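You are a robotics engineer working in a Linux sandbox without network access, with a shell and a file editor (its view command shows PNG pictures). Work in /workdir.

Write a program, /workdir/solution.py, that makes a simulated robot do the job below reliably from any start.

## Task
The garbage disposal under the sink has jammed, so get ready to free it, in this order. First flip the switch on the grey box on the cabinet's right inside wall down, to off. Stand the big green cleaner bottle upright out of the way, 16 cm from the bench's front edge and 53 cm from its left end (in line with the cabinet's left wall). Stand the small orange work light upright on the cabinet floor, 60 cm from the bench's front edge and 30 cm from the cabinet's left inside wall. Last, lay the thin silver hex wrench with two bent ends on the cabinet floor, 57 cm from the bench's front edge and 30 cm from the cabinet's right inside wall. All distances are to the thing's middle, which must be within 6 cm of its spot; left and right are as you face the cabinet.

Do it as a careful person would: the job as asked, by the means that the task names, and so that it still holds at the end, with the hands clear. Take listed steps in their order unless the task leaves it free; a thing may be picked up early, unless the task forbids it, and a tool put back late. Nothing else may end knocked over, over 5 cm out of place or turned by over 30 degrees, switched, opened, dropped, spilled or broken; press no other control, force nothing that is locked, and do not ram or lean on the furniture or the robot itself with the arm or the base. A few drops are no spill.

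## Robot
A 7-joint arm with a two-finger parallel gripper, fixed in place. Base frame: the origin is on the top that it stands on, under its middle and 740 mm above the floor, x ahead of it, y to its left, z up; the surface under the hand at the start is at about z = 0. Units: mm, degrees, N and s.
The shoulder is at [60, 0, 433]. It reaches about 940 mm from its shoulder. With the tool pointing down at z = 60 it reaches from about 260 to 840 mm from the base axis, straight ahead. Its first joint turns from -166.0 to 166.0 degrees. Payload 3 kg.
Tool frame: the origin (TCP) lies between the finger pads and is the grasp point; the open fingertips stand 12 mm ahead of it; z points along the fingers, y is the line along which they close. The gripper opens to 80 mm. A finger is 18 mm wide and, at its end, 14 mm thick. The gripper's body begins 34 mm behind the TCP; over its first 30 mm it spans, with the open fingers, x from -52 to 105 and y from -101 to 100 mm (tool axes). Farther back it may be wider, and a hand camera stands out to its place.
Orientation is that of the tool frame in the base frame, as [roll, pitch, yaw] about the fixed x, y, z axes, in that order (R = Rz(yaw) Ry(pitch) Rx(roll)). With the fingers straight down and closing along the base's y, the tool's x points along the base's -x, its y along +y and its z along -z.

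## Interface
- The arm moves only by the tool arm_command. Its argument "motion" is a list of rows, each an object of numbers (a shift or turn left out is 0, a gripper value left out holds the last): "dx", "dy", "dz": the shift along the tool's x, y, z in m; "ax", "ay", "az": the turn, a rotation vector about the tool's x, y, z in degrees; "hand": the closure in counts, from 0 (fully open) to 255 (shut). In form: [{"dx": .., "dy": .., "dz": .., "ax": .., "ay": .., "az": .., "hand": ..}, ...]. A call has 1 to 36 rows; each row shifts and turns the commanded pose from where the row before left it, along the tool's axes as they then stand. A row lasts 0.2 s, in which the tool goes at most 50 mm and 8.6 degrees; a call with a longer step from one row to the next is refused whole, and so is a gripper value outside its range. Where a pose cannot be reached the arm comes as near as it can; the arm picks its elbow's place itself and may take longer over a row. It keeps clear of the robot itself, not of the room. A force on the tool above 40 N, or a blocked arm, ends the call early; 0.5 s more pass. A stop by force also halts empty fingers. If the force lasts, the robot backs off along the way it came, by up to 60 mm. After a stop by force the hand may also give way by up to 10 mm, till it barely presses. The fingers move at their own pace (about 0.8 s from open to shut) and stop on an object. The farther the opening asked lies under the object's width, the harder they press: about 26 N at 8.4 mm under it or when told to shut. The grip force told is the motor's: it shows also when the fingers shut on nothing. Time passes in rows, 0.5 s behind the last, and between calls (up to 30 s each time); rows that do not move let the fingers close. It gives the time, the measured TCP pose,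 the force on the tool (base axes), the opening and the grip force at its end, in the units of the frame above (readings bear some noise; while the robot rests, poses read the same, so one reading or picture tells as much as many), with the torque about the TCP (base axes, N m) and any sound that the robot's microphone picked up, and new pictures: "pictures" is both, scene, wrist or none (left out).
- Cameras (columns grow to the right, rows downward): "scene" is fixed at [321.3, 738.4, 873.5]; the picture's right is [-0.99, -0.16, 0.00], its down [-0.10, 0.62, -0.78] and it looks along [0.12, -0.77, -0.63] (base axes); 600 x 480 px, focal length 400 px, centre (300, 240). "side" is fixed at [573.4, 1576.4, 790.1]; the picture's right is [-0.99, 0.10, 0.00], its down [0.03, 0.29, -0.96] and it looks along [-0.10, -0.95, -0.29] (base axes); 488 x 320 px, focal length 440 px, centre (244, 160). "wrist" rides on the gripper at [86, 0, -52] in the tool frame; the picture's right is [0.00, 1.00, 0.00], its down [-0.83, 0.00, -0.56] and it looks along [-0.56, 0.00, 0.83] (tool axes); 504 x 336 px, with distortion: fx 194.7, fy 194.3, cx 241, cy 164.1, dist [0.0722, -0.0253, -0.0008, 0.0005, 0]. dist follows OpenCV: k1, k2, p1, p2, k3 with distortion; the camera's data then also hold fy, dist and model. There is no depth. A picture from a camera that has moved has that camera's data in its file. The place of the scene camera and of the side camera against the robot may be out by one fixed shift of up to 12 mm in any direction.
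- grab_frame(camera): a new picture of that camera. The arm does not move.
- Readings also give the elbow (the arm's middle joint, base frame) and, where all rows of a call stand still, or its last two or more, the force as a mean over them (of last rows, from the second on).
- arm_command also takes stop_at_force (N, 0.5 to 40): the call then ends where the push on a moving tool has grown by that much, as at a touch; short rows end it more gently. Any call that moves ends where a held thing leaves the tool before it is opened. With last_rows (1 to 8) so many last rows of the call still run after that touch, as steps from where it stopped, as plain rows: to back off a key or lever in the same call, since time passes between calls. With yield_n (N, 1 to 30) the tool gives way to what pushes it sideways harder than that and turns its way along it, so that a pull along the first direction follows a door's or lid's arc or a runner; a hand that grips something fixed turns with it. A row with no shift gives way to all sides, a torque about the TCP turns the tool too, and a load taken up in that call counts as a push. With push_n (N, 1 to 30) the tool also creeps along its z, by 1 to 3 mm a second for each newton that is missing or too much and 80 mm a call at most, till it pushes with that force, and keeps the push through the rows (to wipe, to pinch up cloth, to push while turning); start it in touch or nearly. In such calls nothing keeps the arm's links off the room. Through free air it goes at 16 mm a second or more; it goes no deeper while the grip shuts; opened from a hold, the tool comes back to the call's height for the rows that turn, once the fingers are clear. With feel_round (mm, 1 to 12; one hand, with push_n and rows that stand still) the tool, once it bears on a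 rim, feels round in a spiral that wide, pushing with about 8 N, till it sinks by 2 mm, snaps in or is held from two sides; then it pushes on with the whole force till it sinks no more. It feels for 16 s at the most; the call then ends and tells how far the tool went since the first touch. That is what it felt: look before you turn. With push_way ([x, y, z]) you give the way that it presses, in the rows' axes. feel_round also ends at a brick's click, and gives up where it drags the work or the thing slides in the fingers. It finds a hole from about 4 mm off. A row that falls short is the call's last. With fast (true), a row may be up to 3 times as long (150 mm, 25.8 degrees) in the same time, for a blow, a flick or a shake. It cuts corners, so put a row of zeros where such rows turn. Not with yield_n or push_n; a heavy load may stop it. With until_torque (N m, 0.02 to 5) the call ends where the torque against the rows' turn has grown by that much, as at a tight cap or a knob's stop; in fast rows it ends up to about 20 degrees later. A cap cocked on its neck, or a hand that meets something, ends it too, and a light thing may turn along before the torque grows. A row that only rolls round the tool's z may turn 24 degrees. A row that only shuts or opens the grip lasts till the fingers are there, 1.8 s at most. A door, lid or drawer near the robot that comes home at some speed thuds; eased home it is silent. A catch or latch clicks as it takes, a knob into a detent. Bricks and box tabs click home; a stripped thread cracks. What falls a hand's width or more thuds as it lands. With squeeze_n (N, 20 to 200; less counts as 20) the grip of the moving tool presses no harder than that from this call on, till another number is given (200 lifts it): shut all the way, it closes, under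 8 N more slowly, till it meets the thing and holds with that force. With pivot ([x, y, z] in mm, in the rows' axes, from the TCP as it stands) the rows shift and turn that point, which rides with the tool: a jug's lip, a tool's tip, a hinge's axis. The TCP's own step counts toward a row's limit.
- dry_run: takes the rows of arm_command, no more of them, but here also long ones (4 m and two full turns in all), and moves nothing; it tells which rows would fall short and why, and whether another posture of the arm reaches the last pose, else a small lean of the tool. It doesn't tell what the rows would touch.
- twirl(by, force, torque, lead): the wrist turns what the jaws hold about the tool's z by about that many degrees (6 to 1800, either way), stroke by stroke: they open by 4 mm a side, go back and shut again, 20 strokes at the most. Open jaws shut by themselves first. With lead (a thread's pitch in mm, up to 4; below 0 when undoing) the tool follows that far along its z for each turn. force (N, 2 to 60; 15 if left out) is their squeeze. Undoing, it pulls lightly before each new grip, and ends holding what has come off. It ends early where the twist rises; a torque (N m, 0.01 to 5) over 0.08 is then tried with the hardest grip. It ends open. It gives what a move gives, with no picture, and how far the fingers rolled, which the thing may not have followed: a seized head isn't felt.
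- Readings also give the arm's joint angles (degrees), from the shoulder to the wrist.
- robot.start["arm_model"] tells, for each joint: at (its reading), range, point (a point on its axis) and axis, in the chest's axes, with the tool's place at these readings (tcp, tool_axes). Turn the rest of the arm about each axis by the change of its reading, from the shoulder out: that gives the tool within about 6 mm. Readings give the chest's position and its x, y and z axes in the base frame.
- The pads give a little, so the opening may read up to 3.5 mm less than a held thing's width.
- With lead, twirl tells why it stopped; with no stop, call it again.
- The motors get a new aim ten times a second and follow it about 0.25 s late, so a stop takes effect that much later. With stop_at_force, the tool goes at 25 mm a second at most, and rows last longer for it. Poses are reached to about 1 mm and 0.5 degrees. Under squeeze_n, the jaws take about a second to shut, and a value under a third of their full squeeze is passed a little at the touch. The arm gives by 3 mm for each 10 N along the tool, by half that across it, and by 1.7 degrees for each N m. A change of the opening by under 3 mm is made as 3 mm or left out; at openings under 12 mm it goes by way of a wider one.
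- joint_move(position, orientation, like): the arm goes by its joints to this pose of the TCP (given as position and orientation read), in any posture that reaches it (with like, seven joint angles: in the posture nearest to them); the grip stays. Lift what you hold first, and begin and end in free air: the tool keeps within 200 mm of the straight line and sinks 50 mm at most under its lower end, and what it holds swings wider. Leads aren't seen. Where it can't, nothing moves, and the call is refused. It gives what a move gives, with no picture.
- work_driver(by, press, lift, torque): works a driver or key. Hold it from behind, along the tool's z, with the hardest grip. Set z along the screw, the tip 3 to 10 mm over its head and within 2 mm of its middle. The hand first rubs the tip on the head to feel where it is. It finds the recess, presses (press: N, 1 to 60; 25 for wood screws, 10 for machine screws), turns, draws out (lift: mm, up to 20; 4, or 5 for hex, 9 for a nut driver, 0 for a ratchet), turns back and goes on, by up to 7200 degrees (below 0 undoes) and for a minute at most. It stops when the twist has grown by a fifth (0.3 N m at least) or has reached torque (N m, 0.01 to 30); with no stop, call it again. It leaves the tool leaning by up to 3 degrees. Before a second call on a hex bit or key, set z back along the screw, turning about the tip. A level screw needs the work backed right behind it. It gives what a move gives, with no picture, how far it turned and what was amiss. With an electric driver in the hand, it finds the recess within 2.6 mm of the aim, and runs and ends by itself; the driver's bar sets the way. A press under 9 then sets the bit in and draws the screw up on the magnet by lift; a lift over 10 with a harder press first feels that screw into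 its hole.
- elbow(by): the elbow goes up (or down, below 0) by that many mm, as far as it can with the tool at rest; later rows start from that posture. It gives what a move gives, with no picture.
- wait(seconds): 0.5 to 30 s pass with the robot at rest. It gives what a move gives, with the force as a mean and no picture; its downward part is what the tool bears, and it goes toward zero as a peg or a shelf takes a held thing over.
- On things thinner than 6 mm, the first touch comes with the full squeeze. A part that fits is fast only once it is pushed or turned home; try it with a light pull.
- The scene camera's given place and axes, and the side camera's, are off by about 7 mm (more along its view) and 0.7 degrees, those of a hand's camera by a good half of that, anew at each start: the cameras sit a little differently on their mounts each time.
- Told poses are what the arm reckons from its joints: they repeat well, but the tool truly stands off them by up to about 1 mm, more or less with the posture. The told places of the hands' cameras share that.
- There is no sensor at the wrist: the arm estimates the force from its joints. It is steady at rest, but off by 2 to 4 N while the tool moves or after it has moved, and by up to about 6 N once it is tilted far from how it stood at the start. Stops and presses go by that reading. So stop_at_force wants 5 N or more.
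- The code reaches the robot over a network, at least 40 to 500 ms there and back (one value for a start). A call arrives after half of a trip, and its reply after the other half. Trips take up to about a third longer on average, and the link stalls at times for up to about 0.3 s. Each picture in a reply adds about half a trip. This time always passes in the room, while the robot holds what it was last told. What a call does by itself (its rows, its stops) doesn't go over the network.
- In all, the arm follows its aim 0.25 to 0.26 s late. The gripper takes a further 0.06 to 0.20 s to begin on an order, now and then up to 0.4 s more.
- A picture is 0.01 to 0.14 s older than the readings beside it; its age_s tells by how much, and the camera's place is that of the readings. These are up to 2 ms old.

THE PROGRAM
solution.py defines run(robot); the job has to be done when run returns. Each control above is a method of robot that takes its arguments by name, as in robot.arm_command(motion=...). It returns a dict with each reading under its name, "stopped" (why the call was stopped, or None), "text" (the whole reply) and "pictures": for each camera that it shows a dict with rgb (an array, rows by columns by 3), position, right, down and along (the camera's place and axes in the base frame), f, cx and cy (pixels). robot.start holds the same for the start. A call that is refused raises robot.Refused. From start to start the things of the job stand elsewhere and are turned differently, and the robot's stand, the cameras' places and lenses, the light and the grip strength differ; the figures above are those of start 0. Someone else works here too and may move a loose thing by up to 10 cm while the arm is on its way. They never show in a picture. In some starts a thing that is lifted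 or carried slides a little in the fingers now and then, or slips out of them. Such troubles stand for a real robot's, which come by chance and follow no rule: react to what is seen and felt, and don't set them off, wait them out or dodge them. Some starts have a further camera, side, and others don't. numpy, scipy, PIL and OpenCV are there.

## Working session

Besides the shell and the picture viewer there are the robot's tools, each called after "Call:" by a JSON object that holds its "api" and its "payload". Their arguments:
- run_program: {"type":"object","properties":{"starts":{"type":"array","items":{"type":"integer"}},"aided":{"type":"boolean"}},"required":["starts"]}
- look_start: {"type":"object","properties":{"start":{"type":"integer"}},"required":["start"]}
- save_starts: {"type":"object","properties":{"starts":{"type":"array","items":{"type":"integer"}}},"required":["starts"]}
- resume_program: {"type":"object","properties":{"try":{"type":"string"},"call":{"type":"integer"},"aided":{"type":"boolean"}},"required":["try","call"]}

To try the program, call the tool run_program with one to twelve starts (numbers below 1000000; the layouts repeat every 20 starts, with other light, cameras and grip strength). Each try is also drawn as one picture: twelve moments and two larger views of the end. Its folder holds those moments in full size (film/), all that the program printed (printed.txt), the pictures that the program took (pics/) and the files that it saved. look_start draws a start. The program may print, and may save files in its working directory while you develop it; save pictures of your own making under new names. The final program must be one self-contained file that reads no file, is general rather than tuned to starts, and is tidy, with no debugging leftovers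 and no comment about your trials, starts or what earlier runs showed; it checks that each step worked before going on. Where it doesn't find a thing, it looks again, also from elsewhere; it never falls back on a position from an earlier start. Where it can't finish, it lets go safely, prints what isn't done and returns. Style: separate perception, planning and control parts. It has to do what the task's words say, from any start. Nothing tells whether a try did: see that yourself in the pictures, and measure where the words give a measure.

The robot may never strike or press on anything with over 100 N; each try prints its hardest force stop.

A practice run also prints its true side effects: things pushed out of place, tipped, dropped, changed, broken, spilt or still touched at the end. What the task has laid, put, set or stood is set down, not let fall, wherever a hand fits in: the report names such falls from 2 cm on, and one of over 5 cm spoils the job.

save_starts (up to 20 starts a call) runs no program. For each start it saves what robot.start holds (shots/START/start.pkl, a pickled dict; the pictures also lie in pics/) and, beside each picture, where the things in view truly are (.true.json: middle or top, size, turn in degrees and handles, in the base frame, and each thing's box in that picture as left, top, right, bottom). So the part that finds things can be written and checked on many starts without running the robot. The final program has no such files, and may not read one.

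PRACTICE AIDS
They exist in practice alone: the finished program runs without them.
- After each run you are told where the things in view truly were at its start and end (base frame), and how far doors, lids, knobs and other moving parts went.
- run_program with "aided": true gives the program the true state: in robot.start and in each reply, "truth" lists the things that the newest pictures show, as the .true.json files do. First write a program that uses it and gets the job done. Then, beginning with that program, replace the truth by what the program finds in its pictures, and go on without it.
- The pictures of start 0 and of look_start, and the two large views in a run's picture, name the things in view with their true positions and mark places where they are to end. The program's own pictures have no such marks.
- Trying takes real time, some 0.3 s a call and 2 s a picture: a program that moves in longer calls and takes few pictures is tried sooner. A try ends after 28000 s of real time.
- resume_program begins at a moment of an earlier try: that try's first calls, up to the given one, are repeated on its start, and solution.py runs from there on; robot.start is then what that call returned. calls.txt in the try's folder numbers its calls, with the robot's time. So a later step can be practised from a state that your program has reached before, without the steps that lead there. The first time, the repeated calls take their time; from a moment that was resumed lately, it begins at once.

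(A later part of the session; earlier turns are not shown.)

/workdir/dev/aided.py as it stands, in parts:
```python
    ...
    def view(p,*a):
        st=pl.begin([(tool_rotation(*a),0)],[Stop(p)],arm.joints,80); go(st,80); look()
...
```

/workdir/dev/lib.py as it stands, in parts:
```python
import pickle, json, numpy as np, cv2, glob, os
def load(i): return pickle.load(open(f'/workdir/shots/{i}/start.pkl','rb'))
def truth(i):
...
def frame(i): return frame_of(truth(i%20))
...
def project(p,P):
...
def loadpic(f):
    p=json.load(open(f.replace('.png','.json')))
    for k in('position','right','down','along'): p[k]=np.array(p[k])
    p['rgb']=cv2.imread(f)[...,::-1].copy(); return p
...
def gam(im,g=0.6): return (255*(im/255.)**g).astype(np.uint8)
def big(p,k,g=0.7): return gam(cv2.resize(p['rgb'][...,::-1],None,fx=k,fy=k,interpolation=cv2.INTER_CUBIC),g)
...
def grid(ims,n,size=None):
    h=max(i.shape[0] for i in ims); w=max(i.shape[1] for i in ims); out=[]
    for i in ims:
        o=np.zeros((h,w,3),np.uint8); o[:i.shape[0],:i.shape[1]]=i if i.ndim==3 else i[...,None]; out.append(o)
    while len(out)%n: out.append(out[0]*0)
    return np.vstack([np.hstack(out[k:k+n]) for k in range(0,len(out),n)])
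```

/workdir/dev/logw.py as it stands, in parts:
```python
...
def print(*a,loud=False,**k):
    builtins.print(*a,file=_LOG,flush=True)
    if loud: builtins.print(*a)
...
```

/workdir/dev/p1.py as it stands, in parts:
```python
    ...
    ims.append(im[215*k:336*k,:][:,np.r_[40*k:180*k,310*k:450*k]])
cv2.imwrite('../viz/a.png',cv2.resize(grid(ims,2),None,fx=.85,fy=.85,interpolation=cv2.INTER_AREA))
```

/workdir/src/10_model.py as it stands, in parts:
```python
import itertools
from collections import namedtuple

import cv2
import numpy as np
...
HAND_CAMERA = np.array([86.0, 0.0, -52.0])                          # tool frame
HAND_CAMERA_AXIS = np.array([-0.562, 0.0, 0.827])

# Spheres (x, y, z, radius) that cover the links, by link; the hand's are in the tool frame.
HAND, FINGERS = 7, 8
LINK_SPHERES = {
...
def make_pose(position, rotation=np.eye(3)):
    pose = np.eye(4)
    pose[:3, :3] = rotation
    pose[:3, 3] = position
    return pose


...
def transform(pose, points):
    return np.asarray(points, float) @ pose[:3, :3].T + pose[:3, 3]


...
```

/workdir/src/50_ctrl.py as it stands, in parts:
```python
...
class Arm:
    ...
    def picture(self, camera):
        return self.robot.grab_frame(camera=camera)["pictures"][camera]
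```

View /workdir/viz/a.png

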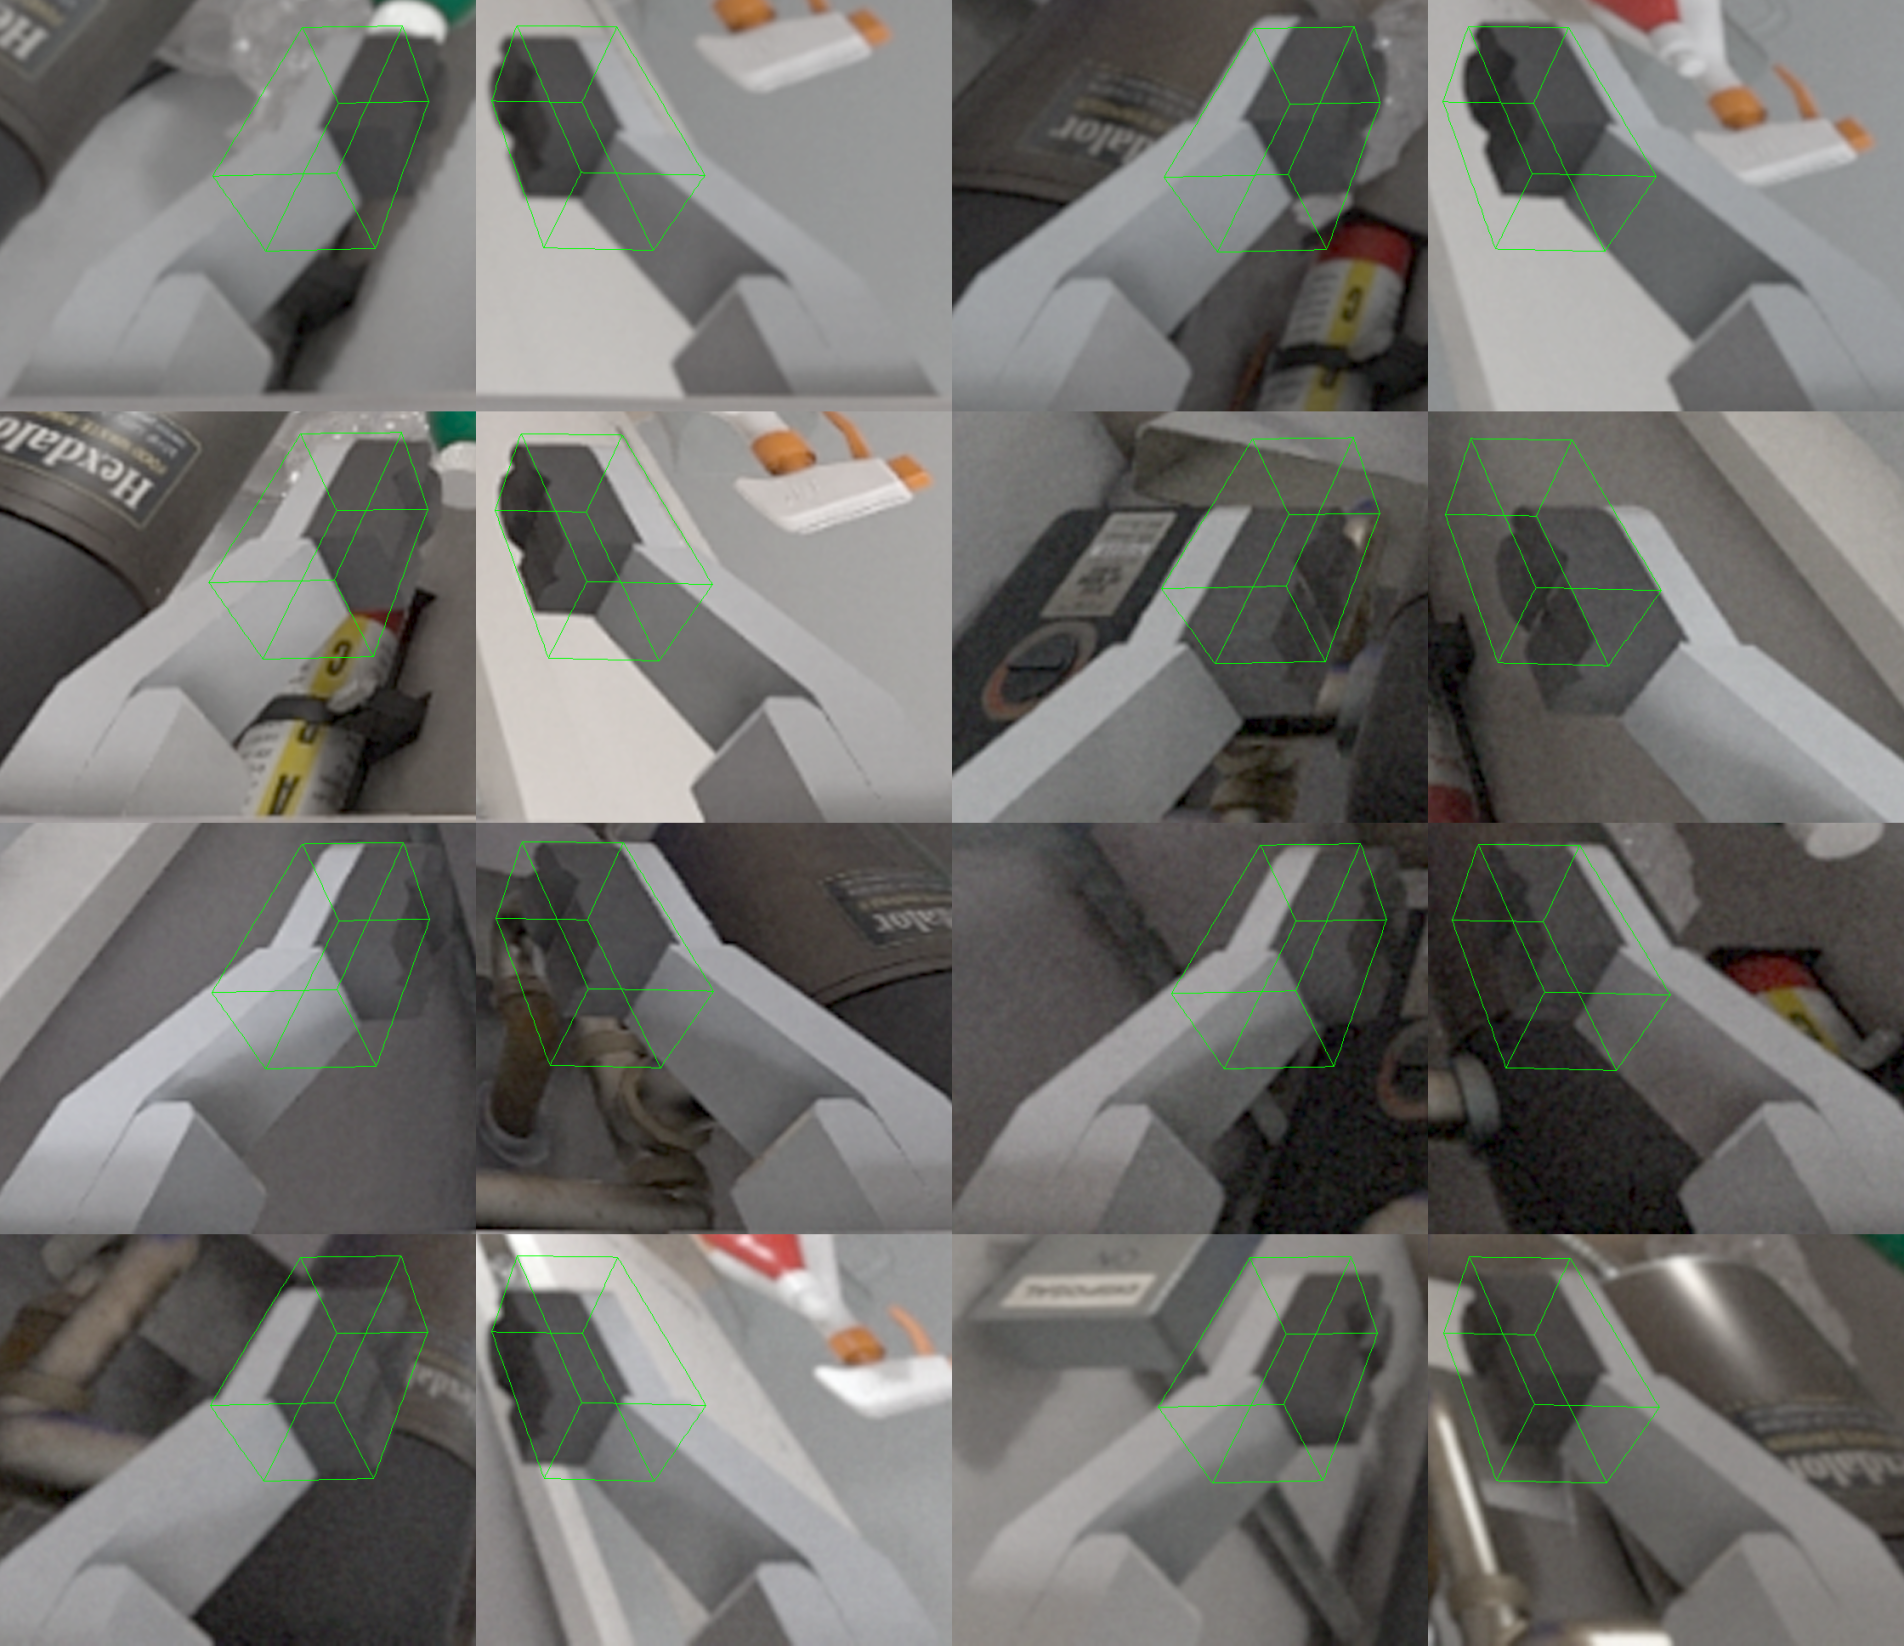

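```bash
cd /workdir/dev; cat > p2.py <<'E'
from lib import *
fs=sorted(glob.glob('/workdir/runs/006_start7/pics/*_wrist.png')); ims=[]
k=7
for j,x0 in((2,50),(2,320),(53,115),(53,255)):
    p=loadpic(fs[j]); im=big(p,k,0.6)[232*k:336*k,x0*k:(x0+135)*k].copy()
    for x in range((x0//10+1)*10,x0+135,10): cv2.line(im,(int((x-x0+.5)*k),0),(int((x-x0+.5)*k),8),(0,255,255),1); cv2.putText(im,str(x),(int((x-x0)*k)-8,20),0,.4,(0,255,255),1)
    for y in range(240,336,10):
        cv2.putText(im,str(y),(0,int((y-232+.5)*k)+4),0,.4,(0,255,255),1)
        for x in range((x0//10+1)*10,x0+135,10): cv2.circle(im,(int((x-x0+.5)*k),int((y-232+.5)*k)),1,(0,0,255),-1)
    ims.append(im)
cv2.imwrite('../viz/a.png',grid(ims,2))
E
python3 p2.py; grep -a " w " ../runs/006_start7/log.txt | tail -2
```

```text
135 arm_c t 140.1 [570.1, -140.3, 93.4] q [72, 43, -48, 144, 83, 31, 17] F [1.4, 2.2, 0.0] w 35.8 0.0  
137 arm_c t 141.0 [570.2, -140.4, 93.4] q [72, 43, -48, 144, 83, 31, 17] F [1.5, 2.1, 0.1] w 35.8 0.1  
```

View /workdir/viz/a.png

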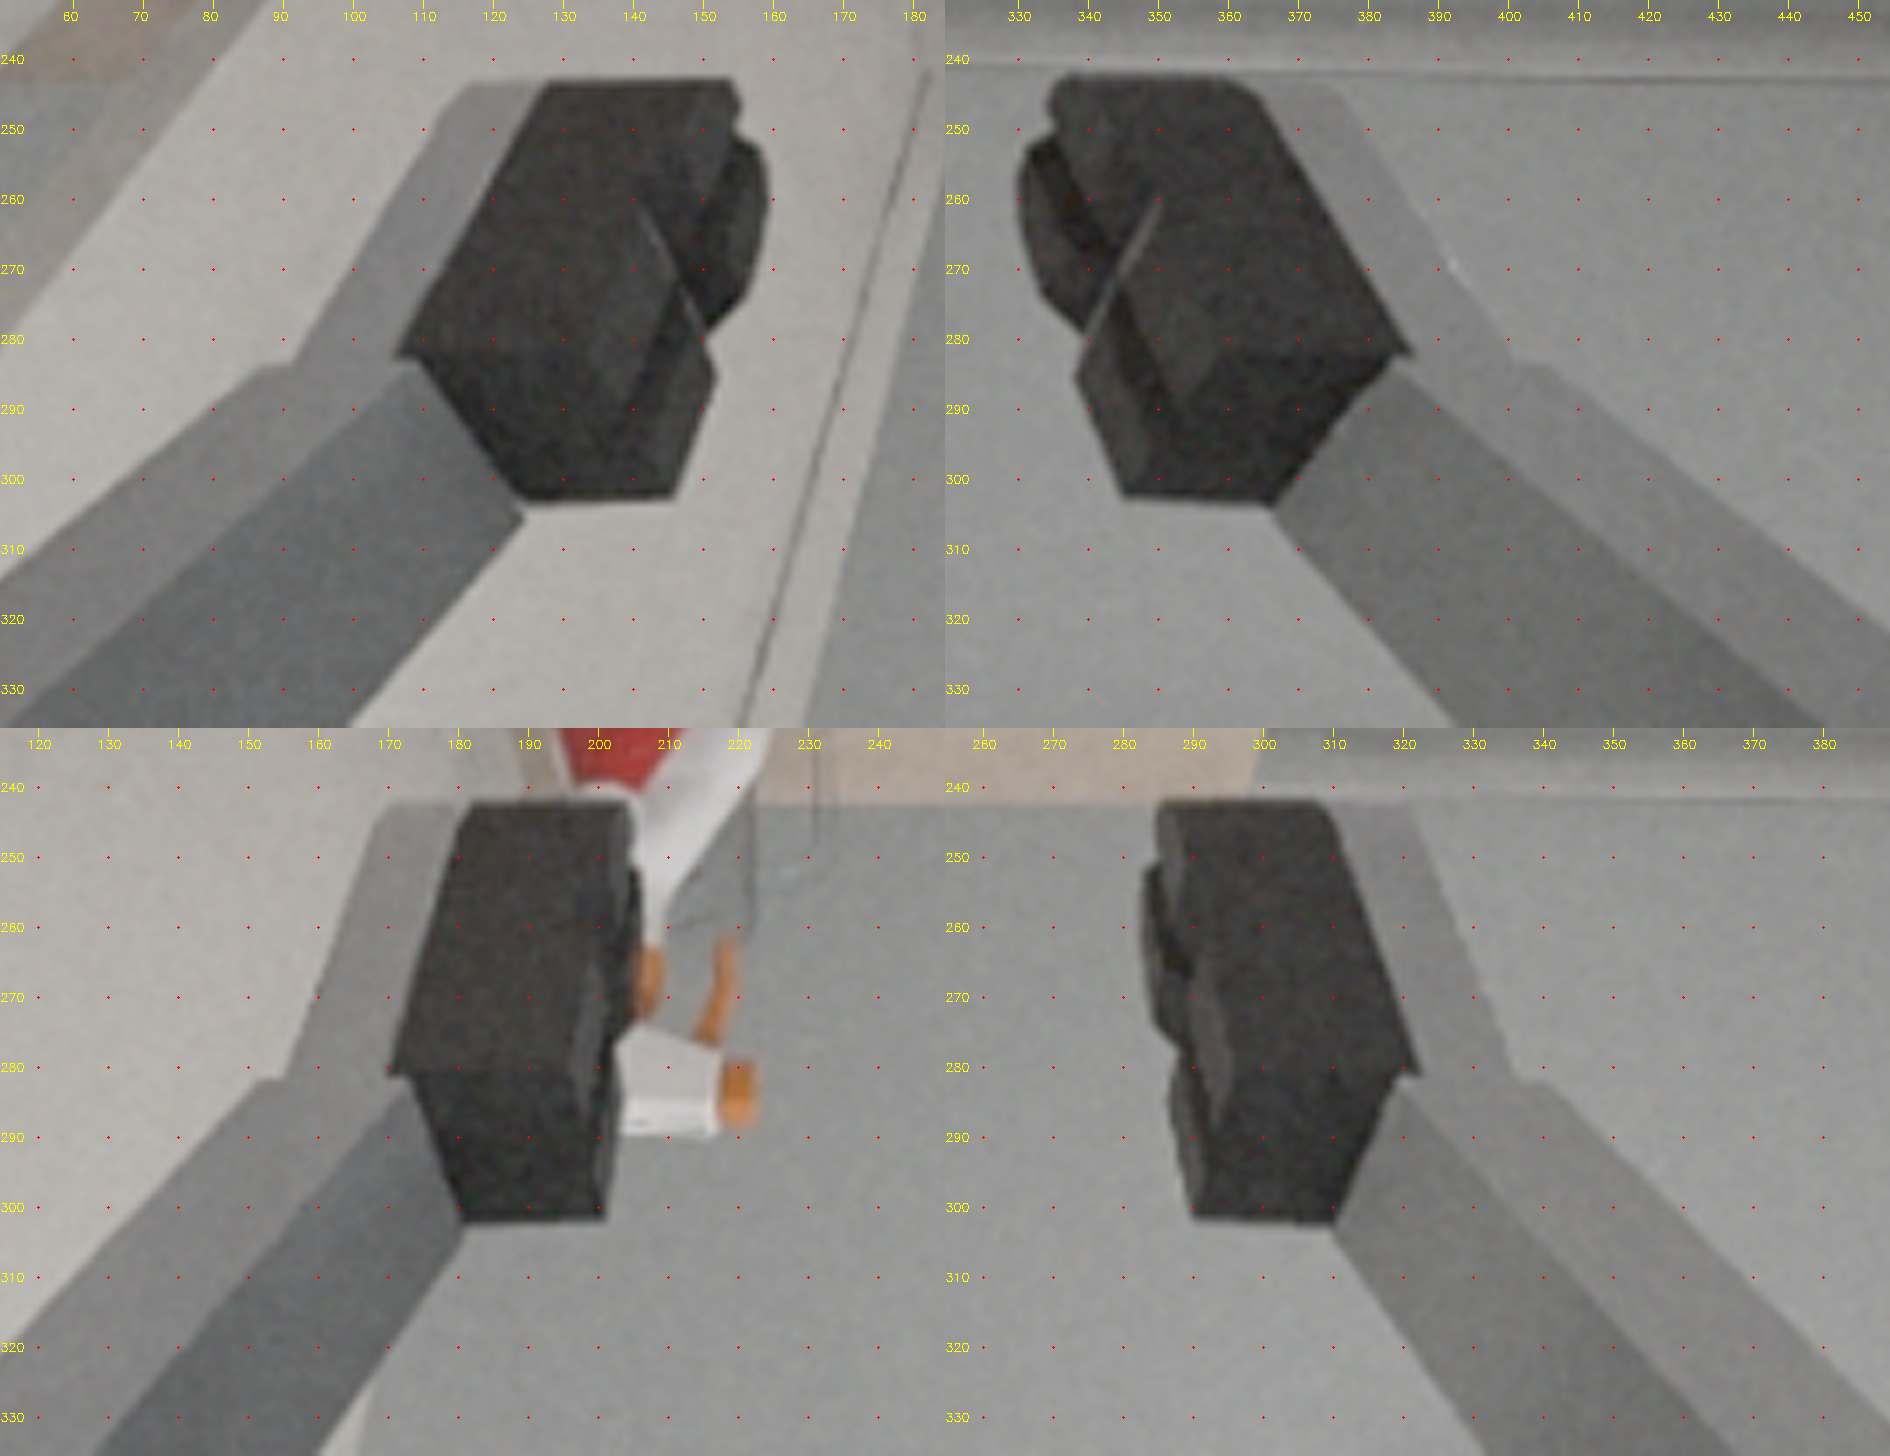

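```bash
cd /workdir/dev; cat > p3.py <<'E'
from lib import *
from scipy.optimize import least_squares
p=loadpic(sorted(glob.glob('/workdir/runs/006_start7/pics/*_wrist.png'))[2])
p['position']=np.array([86,0,-52.]); p['right']=np.array([0,1,0.]); p['along']=np.array([-.562,0,.827]); p['along']/=np.linalg.norm(p['along']); p['down']=np.cross(p['along'],p['right']); print(p['down'])
O=dict(A=[(127.5,243),(362.5,242.3),(181,242),(309,242)],B=[(105.7,282.7),(386.6,282.7),(169.8,281.2),(322.7,281.2)],C=[(109.5,283),(383.3,282.7),(173.3,281.5),(319.3,281.3)],
D=[(125,304),(366,304),(180.8,302.3),(310,302.5)],E=[(146,303),(345,302.3),(201,301.7),(290,301.5)],G=[(153.8,243),(336.5,242.2),(203.5,242),(285.5,242)],H=[(115.5,243.5),(375.5,243.5),(168.5,243),(321.5,243)],I=[(91.3,283),(401,283),(155.3,281.5),(336,281.7)])
def res(x):
    out=[]
    for k,o in enumerate(O.values()):
        X=x[1+3*k:4+3*k]
        P=[(X[0],s*(w/2+X[1])-x[0],X[2]) for w,s in((80,-1),(80,1),(35.8,-1),(35.8,1))]
        out+=list((project(p,P)-o).ravel())
    return out
r=least_squares(res,np.r_[0,np.tile([9,5,0],len(O))]); print(r.x[0],np.std(r.fun))
for k,n in enumerate(O): print(n,r.x[1+3*k:4+3*k].round(1))
E
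python3 p3.py
```

```text
[-0.82709388  0.         -0.5620638 ]
-1.7113796211886885 0.25888254966195173
A [11.3  9.3 -1. ]
B [ 11.6   9.2 -16.7]
C [ 11.6   8.  -16.7]
D [ -5.8   8.1 -16.5]
E [ -6.3   0.2 -16. ]
G [7.6 0.4 1.3]
H [10.6 14.7 -0.9]
I [ 11.6  14.1 -16.7]
```

```bash
cd /workdir; cat > src/20_percept.py <<'E'
# =============================================================================
# Perception
# =============================================================================

class View:
    """A picture and the camera that took it."""

    def __init__(self, picture, mount_error=np.eye(4)):
        self.rgb = np.asarray(picture["rgb"], np.float32)
        self.size = np.array(self.rgb.shape[1::-1])
        self.focal = np.array([picture["f"], picture.get("fy", picture["f"])])
        self.centre = np.array([picture["cx"], picture["cy"]])
        self.lens = np.array(picture.get("dist", np.zeros(5)), float)
        axes = np.column_stack([picture[axis] for axis in ("right", "down", "along")])
        self.told = make_pose(picture["position"], Rotation.from_matrix(axes).as_matrix())
        self.pose = self.told @ mount_error
        self._slopes = {}

    def pixels(self, points):
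        """Where points of the camera's frame lie in the picture; NaN if far outside it."""
        depth = np.where(points[..., 2] > 5, points[..., 2], np.nan)
        x, y = points[..., 0] / depth, points[..., 1] / depth
        k1, k2, p1, p2, k3 = self.lens
        r2 = np.where(x * x + y * y < 2.6, x * x + y * y, np.nan)
        radial = 1 + r2 * (k1 + r2 * (k2 + r2 * k3))
        bent = np.stack([x * radial + 2 * p1 * x * y + p2 * (r2 + 2 * x * x),
                         y * radial + 2 * p2 * x * y + p1 * (r2 + 2 * y * y)], axis=-1)
        return bent * self.focal + self.centre

    def project(self, points, frame):
        """Pixels of points that are given in `frame` (a pose in the base frame)."""
        return self.pixels(transform(np.linalg.inv(self.pose) @ frame, points))

    def rays(self, pixels, frame):
        """The camera's place and the directions of these pixels, in `frame`."""
        matrix = np.array([[self.focal[0], 0, self.centre[0]], [0, self.focal[1], self.centre[1]],
                           [0, 0, 1]])
        flat = cv2.undistortPoints(np.reshape(pixels, (-1, 1, 2)).astype(float), matrix, self.lens)
        camera = np.linalg.inv(frame) @ self.pose
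        return camera[:3, 3], np.column_stack([flat[:, 0], np.ones(len(flat))]) @ camera[:3, :3].T

    def shows(self, pixels, margin=2):
        return ((pixels >= margin) & (pixels <= self.size - 1 - margin)).all(axis=-1)

    @cached_property
    def light(self):
        """Logarithm of the brightness."""
        return np.log(self.rgb.mean(axis=2) + 12)

    @cached_property
    def tints(self):
        """Logarithms of the three colours, smoothed, so that differences ignore shade."""
        return np.log(cv2.GaussianBlur(self.rgb, (0, 0), 0.7) + 8).transpose(2, 0, 1)

    @cached_property
    def warmth(self):
        return self.tints[0] - self.tints[2]

    def slopes(self, layer, blur):
        """Gradient of one of the layers above, as a picture with two channels."""
        if (layer, blur) not in self._slopes:
            smooth = cv2.GaussianBlur(getattr(self, layer), (0, 0), blur)
            self._slopes[layer, blur] = blur * np.dstack(np.gradient(smooth)[::-1])
        return self._slopes[layer, blur]


def sample(image, pixels):
    """Values of a picture at pixels given as (rows, columns, 2); zero outside it."""
    pixels = np.nan_to_num(pixels, nan=-9.0).astype(np.float32)
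    return cv2.remap(image, pixels[..., 0], pixels[..., 1], cv2.INTER_LINEAR)


def poses_from(shifts, turns):
    """A batch of poses from shifts and rotation vectors."""
    poses = np.tile(np.eye(4), (len(shifts), 1, 1))
    poses[:, :3, :3] = Rotation.from_rotvec(turns, degrees=True).as_matrix()
    poses[:, :3, 3] = shifts
    return poses


def planar_poses(rows):
    """A batch of poses from rows of x, y, yaw."""
    return poses_from(rows * (1, 1, 0), rows * (0, 0, 1))


def split_edges(edges, length):
    """Cuts line segments, given as (count, 2, 3), into pieces of at most this length."""
    pieces = []
    for a, b in np.asarray(edges, float):
        points = np.linspace(a, b, int(np.linalg.norm(b - a) / length) + 2)
        pieces += zip(points[:-1], points[1:])
    return np.reshape(pieces, (-1, 2, 3))


def edge_steps(view, layer, blur, poses, edges):
    """By how much the layer rises across each edge, to its right, for a batch of object poses.

    The poses are in the camera's frame. Edges outside the picture give zero.
    """
    points = edges.reshape(-1, 3) @ poses[:, :3, :3].transpose(0, 2, 1) + poses[:, None, :3, 3]
    ends = np.nan_to_num(view.pixels(points), nan=-9.0).astype(np.float32)
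    start, along = ends[:, ::2], ends[:, 1::2] - ends[:, ::2]
    slope = sum(sample(view.slopes(layer, blur), start + np.float32(t) * along)
                for t in (0.1, 0.3, 0.5, 0.7, 0.9)) / 5
    across = slope[..., 1] * along[..., 0] - slope[..., 0] * along[..., 1]
    inside = view.shows(start, 0) & view.shows(start + along, 0)
    return 3 * inside * across / (np.linalg.norm(along, axis=-1) + 0.1)


def saturated(steps, typical):
    return steps / np.hypot(steps, typical)


def search(score, start, spread, blurs, count=500, first=None):
    """Maximises score(candidates, blur) by ever finer random trials round the best so far."""
    random = np.random.default_rng(1)
    spread = np.asarray(spread, float)
    trials = start + spread * random.uniform(-1, 1, (first or 3 * count, len(spread)))
    for round_number, blur in enumerate(blurs):
        values = score(trials, blur)
        order = np.argsort(-values)
        elite = trials[order[:count // 20]]
        best = elite[0], values[order[0]]
        parents, a, b = elite[random.integers(len(elite), size=(3, count))]
        trials = (parents + (a - b) * random.uniform(0, 0.7, (count, 1))
                  + 0.15 * 0.7 ** round_number * spread * random.normal(size=parents.shape))
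        trials[:len(elite)] = elite
    return best


COARSE_TO_FINE = (2.5, 2.5, 1.5, 1.5, 1.5) + (0.8,) * 7


def pad_edges(opening):
    """Outline of the two dark finger pads in the tool frame, the pad to the left of each edge."""
    edges = split_edges(PAD_EDGES, 7.0) + (0, opening / 2, 0)
    return np.concatenate([edges, edges[:, ::-1] * (1, -1, 1)])


E
python3 - <<'E'
s=open('/workdir/src/10_model.py').read()
s=s.replace("from collections import namedtuple\n","from collections import namedtuple\nfrom functools import cached_property\n")
s=s.replace('''HAND_CAMERA_AXIS = np.array([-0.562, 0.0, 0.827])
''','''HAND_CAMERA_AXIS = np.array([-0.562, 0.0, 0.827])
PAD_EDGES = np.array([((7.0, 1.0, 8.1), (7.0, 8.0, 8.1)), ((8.8, 9.25, 5.5), (8.8, 9.25, -8.5)),
                      ((8.0, 8.05, -9.0), (-8.0, 8.05, -9.0)), ((-8.8, 7.5, -8.8), (-8.8, 1.0, -8.8))])
''')
open('/workdir/src/10_model.py','w').write(s)
E
cat > dev/pp.py <<'E'
import numpy as np,time,sys
from lib import *
exec(''.join(open(f'/workdir/src/{n}.py').read() for n in('10_model','20_percept','30_kin','40_plan')))
np.set_printoptions(suppress=True,linewidth=200,precision=2)
CAM=make_pose(HAND_CAMERA,np.column_stack([(0,1,0),np.cross(HAND_CAMERA_AXIS,(0,1,0)),HAND_CAMERA_AXIS])); CAM[:3,:3]=Rotation.from_matrix(CAM[:3,:3]).as_matrix()
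def draw(im,view,pose,edges,k,col=(0,255,0)):
    px=(view.pixels(transform(pose,edges))+.5)*k-.5
    for a,b in px:
        if np.isfinite(a).all() and np.isfinite(b).all(): cv2.line(im,tuple((a*8).round().astype(int)),tuple((b*8).round().astype(int)),col,1,cv2.LINE_AA,3)
def show(view,k,g=0.7): return gam(cv2.resize(view.rgb[...,::-1].astype(np.uint8),None,fx=k,fy=k,interpolation=cv2.INTER_CUBIC),g)
def wrists(d): return sorted(glob.glob(f'/workdir/runs/{d}/pics/*_wrist.png'))
E
cat > dev/p4.py <<'E'
from pp import *
out=[];ims=[]
for i in sorted(map(int,os.listdir('/workdir/shots'))):
    v=View(load(i)['pictures']['wrist']); E=pad_edges(80); Ci=np.linalg.inv(CAM)
    def score(t,blur): return saturated(-edge_steps(v,'light',blur,Ci@poses_from(t,0*t),E),0.3).mean(1)
    t0=time.time(); t,s=search(score,np.zeros(3),[12]*3,COARSE_TO_FINE,first=4000); out.append(t); print(i,t,round(s,2),round(time.time()-t0,2))
    im=show(v,2); draw(im,v,Ci@make_pose(t),E,2); ims.append(im[400:,140:860])
print(np.mean(out,0),np.std(out,0)); cv2.imwrite('../viz/a.png',grid(ims[:21],3))
E
cd dev; python3 p4.py
```

```text
0 [-6.24  0.91  8.55] 0.89 0.06
1 [ 2.16  0.58 -0.88] 0.78 0.06
2 [1.44 1.51 4.83] 0.84 0.05
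3 [ 2.27 -3.02 -2.43] 0.78 0.05
4 [ 3.73 -1.24 -3.01] 0.83 0.05
5 [-2.67  0.99  6.06] 0.89 0.05
6 [4.11 1.71 6.96] 0.7 0.05
7 [ 2.65  1.63 -7.82] 0.74 0.06
8 [-3.37 -1.85 -1.4 ] 0.85 0.05
9 [1.06 3.65 5.45] 0.72 0.06
10 [-0.88  3.78  5.24] 0.5 0.05
11 [ 1.13 -4.01  0.06] 0.89 0.05
12 [ 1.34 -0.03  1.53] 0.89 0.05
13 [-2.86 -1.9   2.76] 0.67 0.05
14 [ 3.82 -3.73  1.41] 0.75 0.05
15 [0.45 1.39 2.8 ] 0.53 0.05
16 [-2.49  1.66  4.61] 0.81 0.05
17 [-0.88  0.54 11.4 ] 0.87 0.05
18 [-1.7   2.52  4.78] 0.87 0.05
19 [-0.87 -2.3   4.49] 0.87 0.05
[0.11 0.14 2.77] [2.7  2.25 4.35]
```

```bash
cd /workdir; python3 - <<'E'
s=open('/workdir/src/10_model.py').read()
i=s.index('PAD_EDGES'); j=s.index('\n\n',i)
s=s[:i]+'''PAD_EDGES = np.array([((7.0, 1.0, 11.1), (7.0, 8.0, 11.1)),         # y counts from the pad's face
                      ((8.8, 9.25, 8.5), (8.8, 9.25, -5.5)),
                      ((8.0, 8.05, -6.0), (-8.0, 8.05, -6.0)),
                      ((-8.8, 7.5, -5.8), (-8.8, 1.0, -5.8))])'''+s[j:]
open('/workdir/src/10_model.py','w').write(s)
E
cd dev; python3 p4.py | tail -1
```

```text
[ 0.11  0.14 -0.23] [2.7  2.25 4.35]
```

View /workdir/viz/a.png

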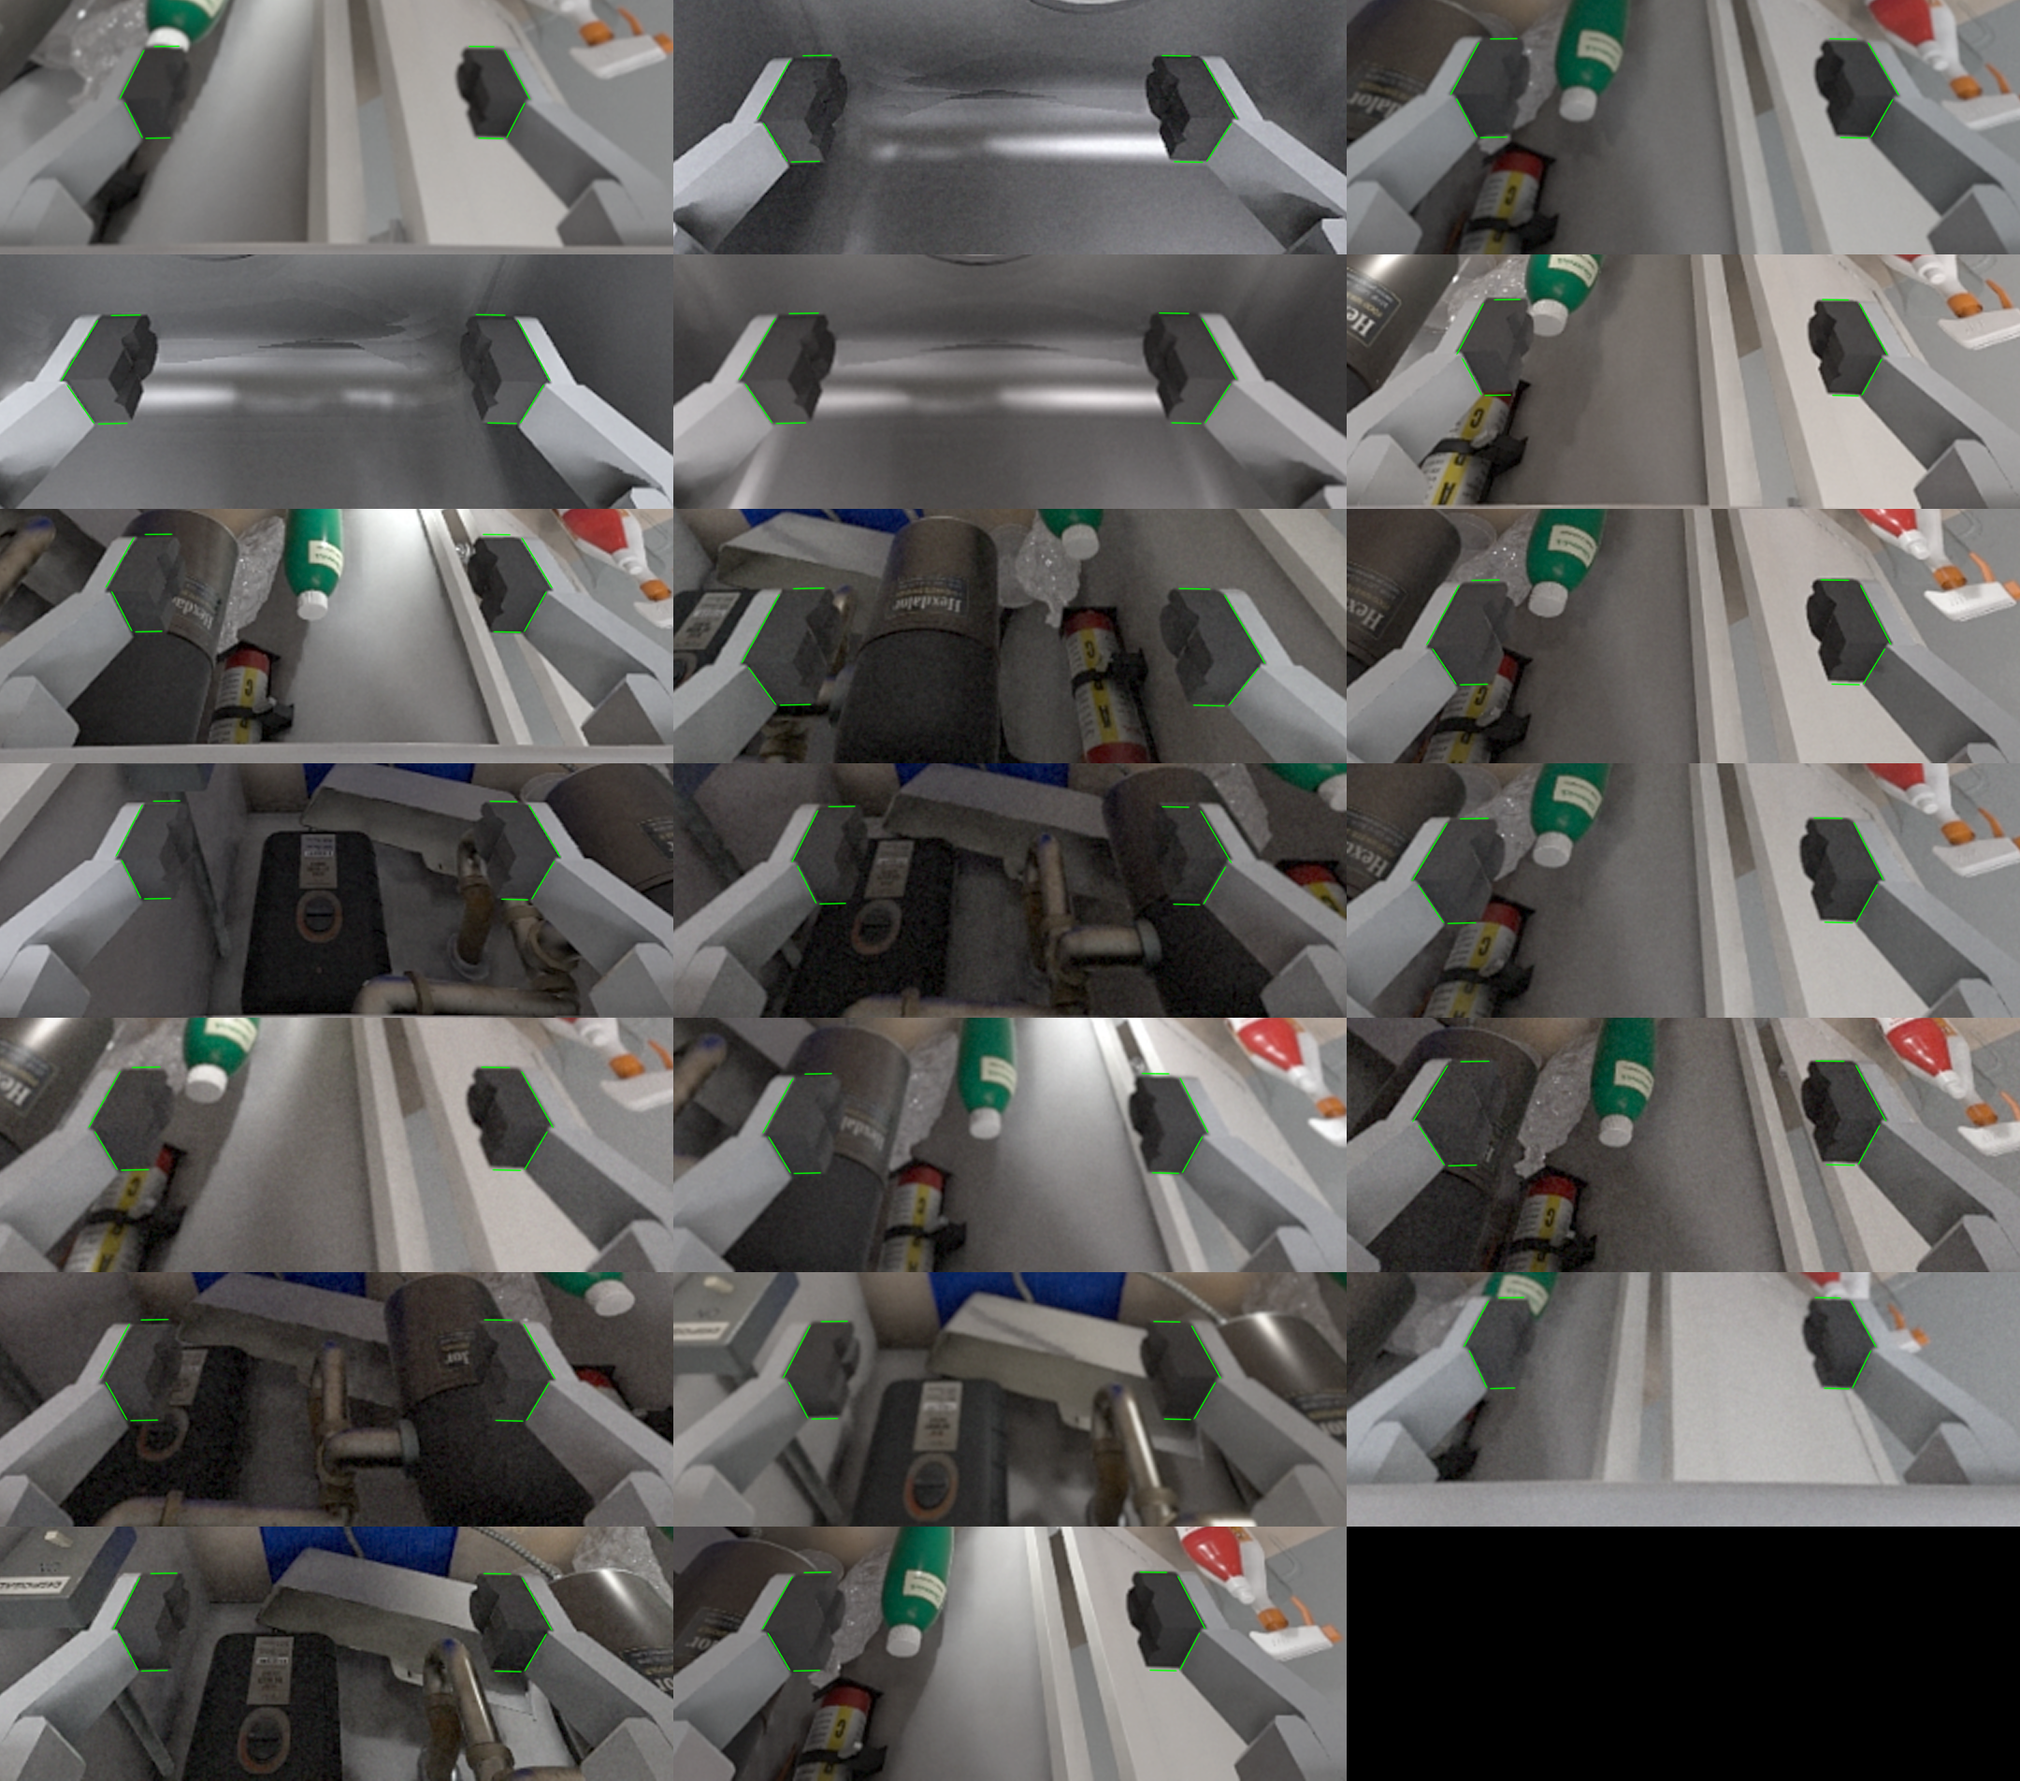

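```bash
cd /workdir/dev; cat >> pp.py <<'E'
def calib(views,opening=80):
    E=pad_edges(opening); Ci=np.linalg.inv(CAM)
    def score(t,blur): return sum(saturated(-edge_steps(v,'light',blur,Ci@poses_from(t,0*t),E),0.3).mean(1) for v in views)
    t,s=search(score,np.zeros(3),[13,13,16],COARSE_TO_FINE,first=4000)
    return Ci@make_pose(-t)@CAM
E
cat > p5.py <<'E'
from pp import *
def both(e): e=np.array(e,float); return np.concatenate([e,e*(1,-1,1)])
E=both([((539,440,0),(900,440,0)),((520,419,0),(520,419,575)),((539,419,0),(539,419,575)),((520,457,0),(520,457,575)),((520,419,0),(520,457,0)),((520,419,0),(539,419,0)),
 ((500,451,15),(500,451,590)),((481,450,15),(481,450,590)),((481,450,15),(457,905,15)),((0,0,0),(0,970,0)),((0,970,0),(600,970,0))])
ims=[]
for d in sys.argv[1:]:
    fs=wrists(d); C=frame(int(d.split('start')[1])); ps=[loadpic(f) for f in fs[:3]]; M=calib([View(p) for p in ps])
    for p in ps[1:]:
        v=View(p,M); k=2; im=show(v,k); draw(im,v,np.linalg.inv(v.pose)@C,split_edges(E,20)[::2],k); ims.append(im)
cv2.imwrite('../viz/a.png',grid(ims,2))
E
python3 p5.py 006_start6 006_start1
```

```text
(no output)
```

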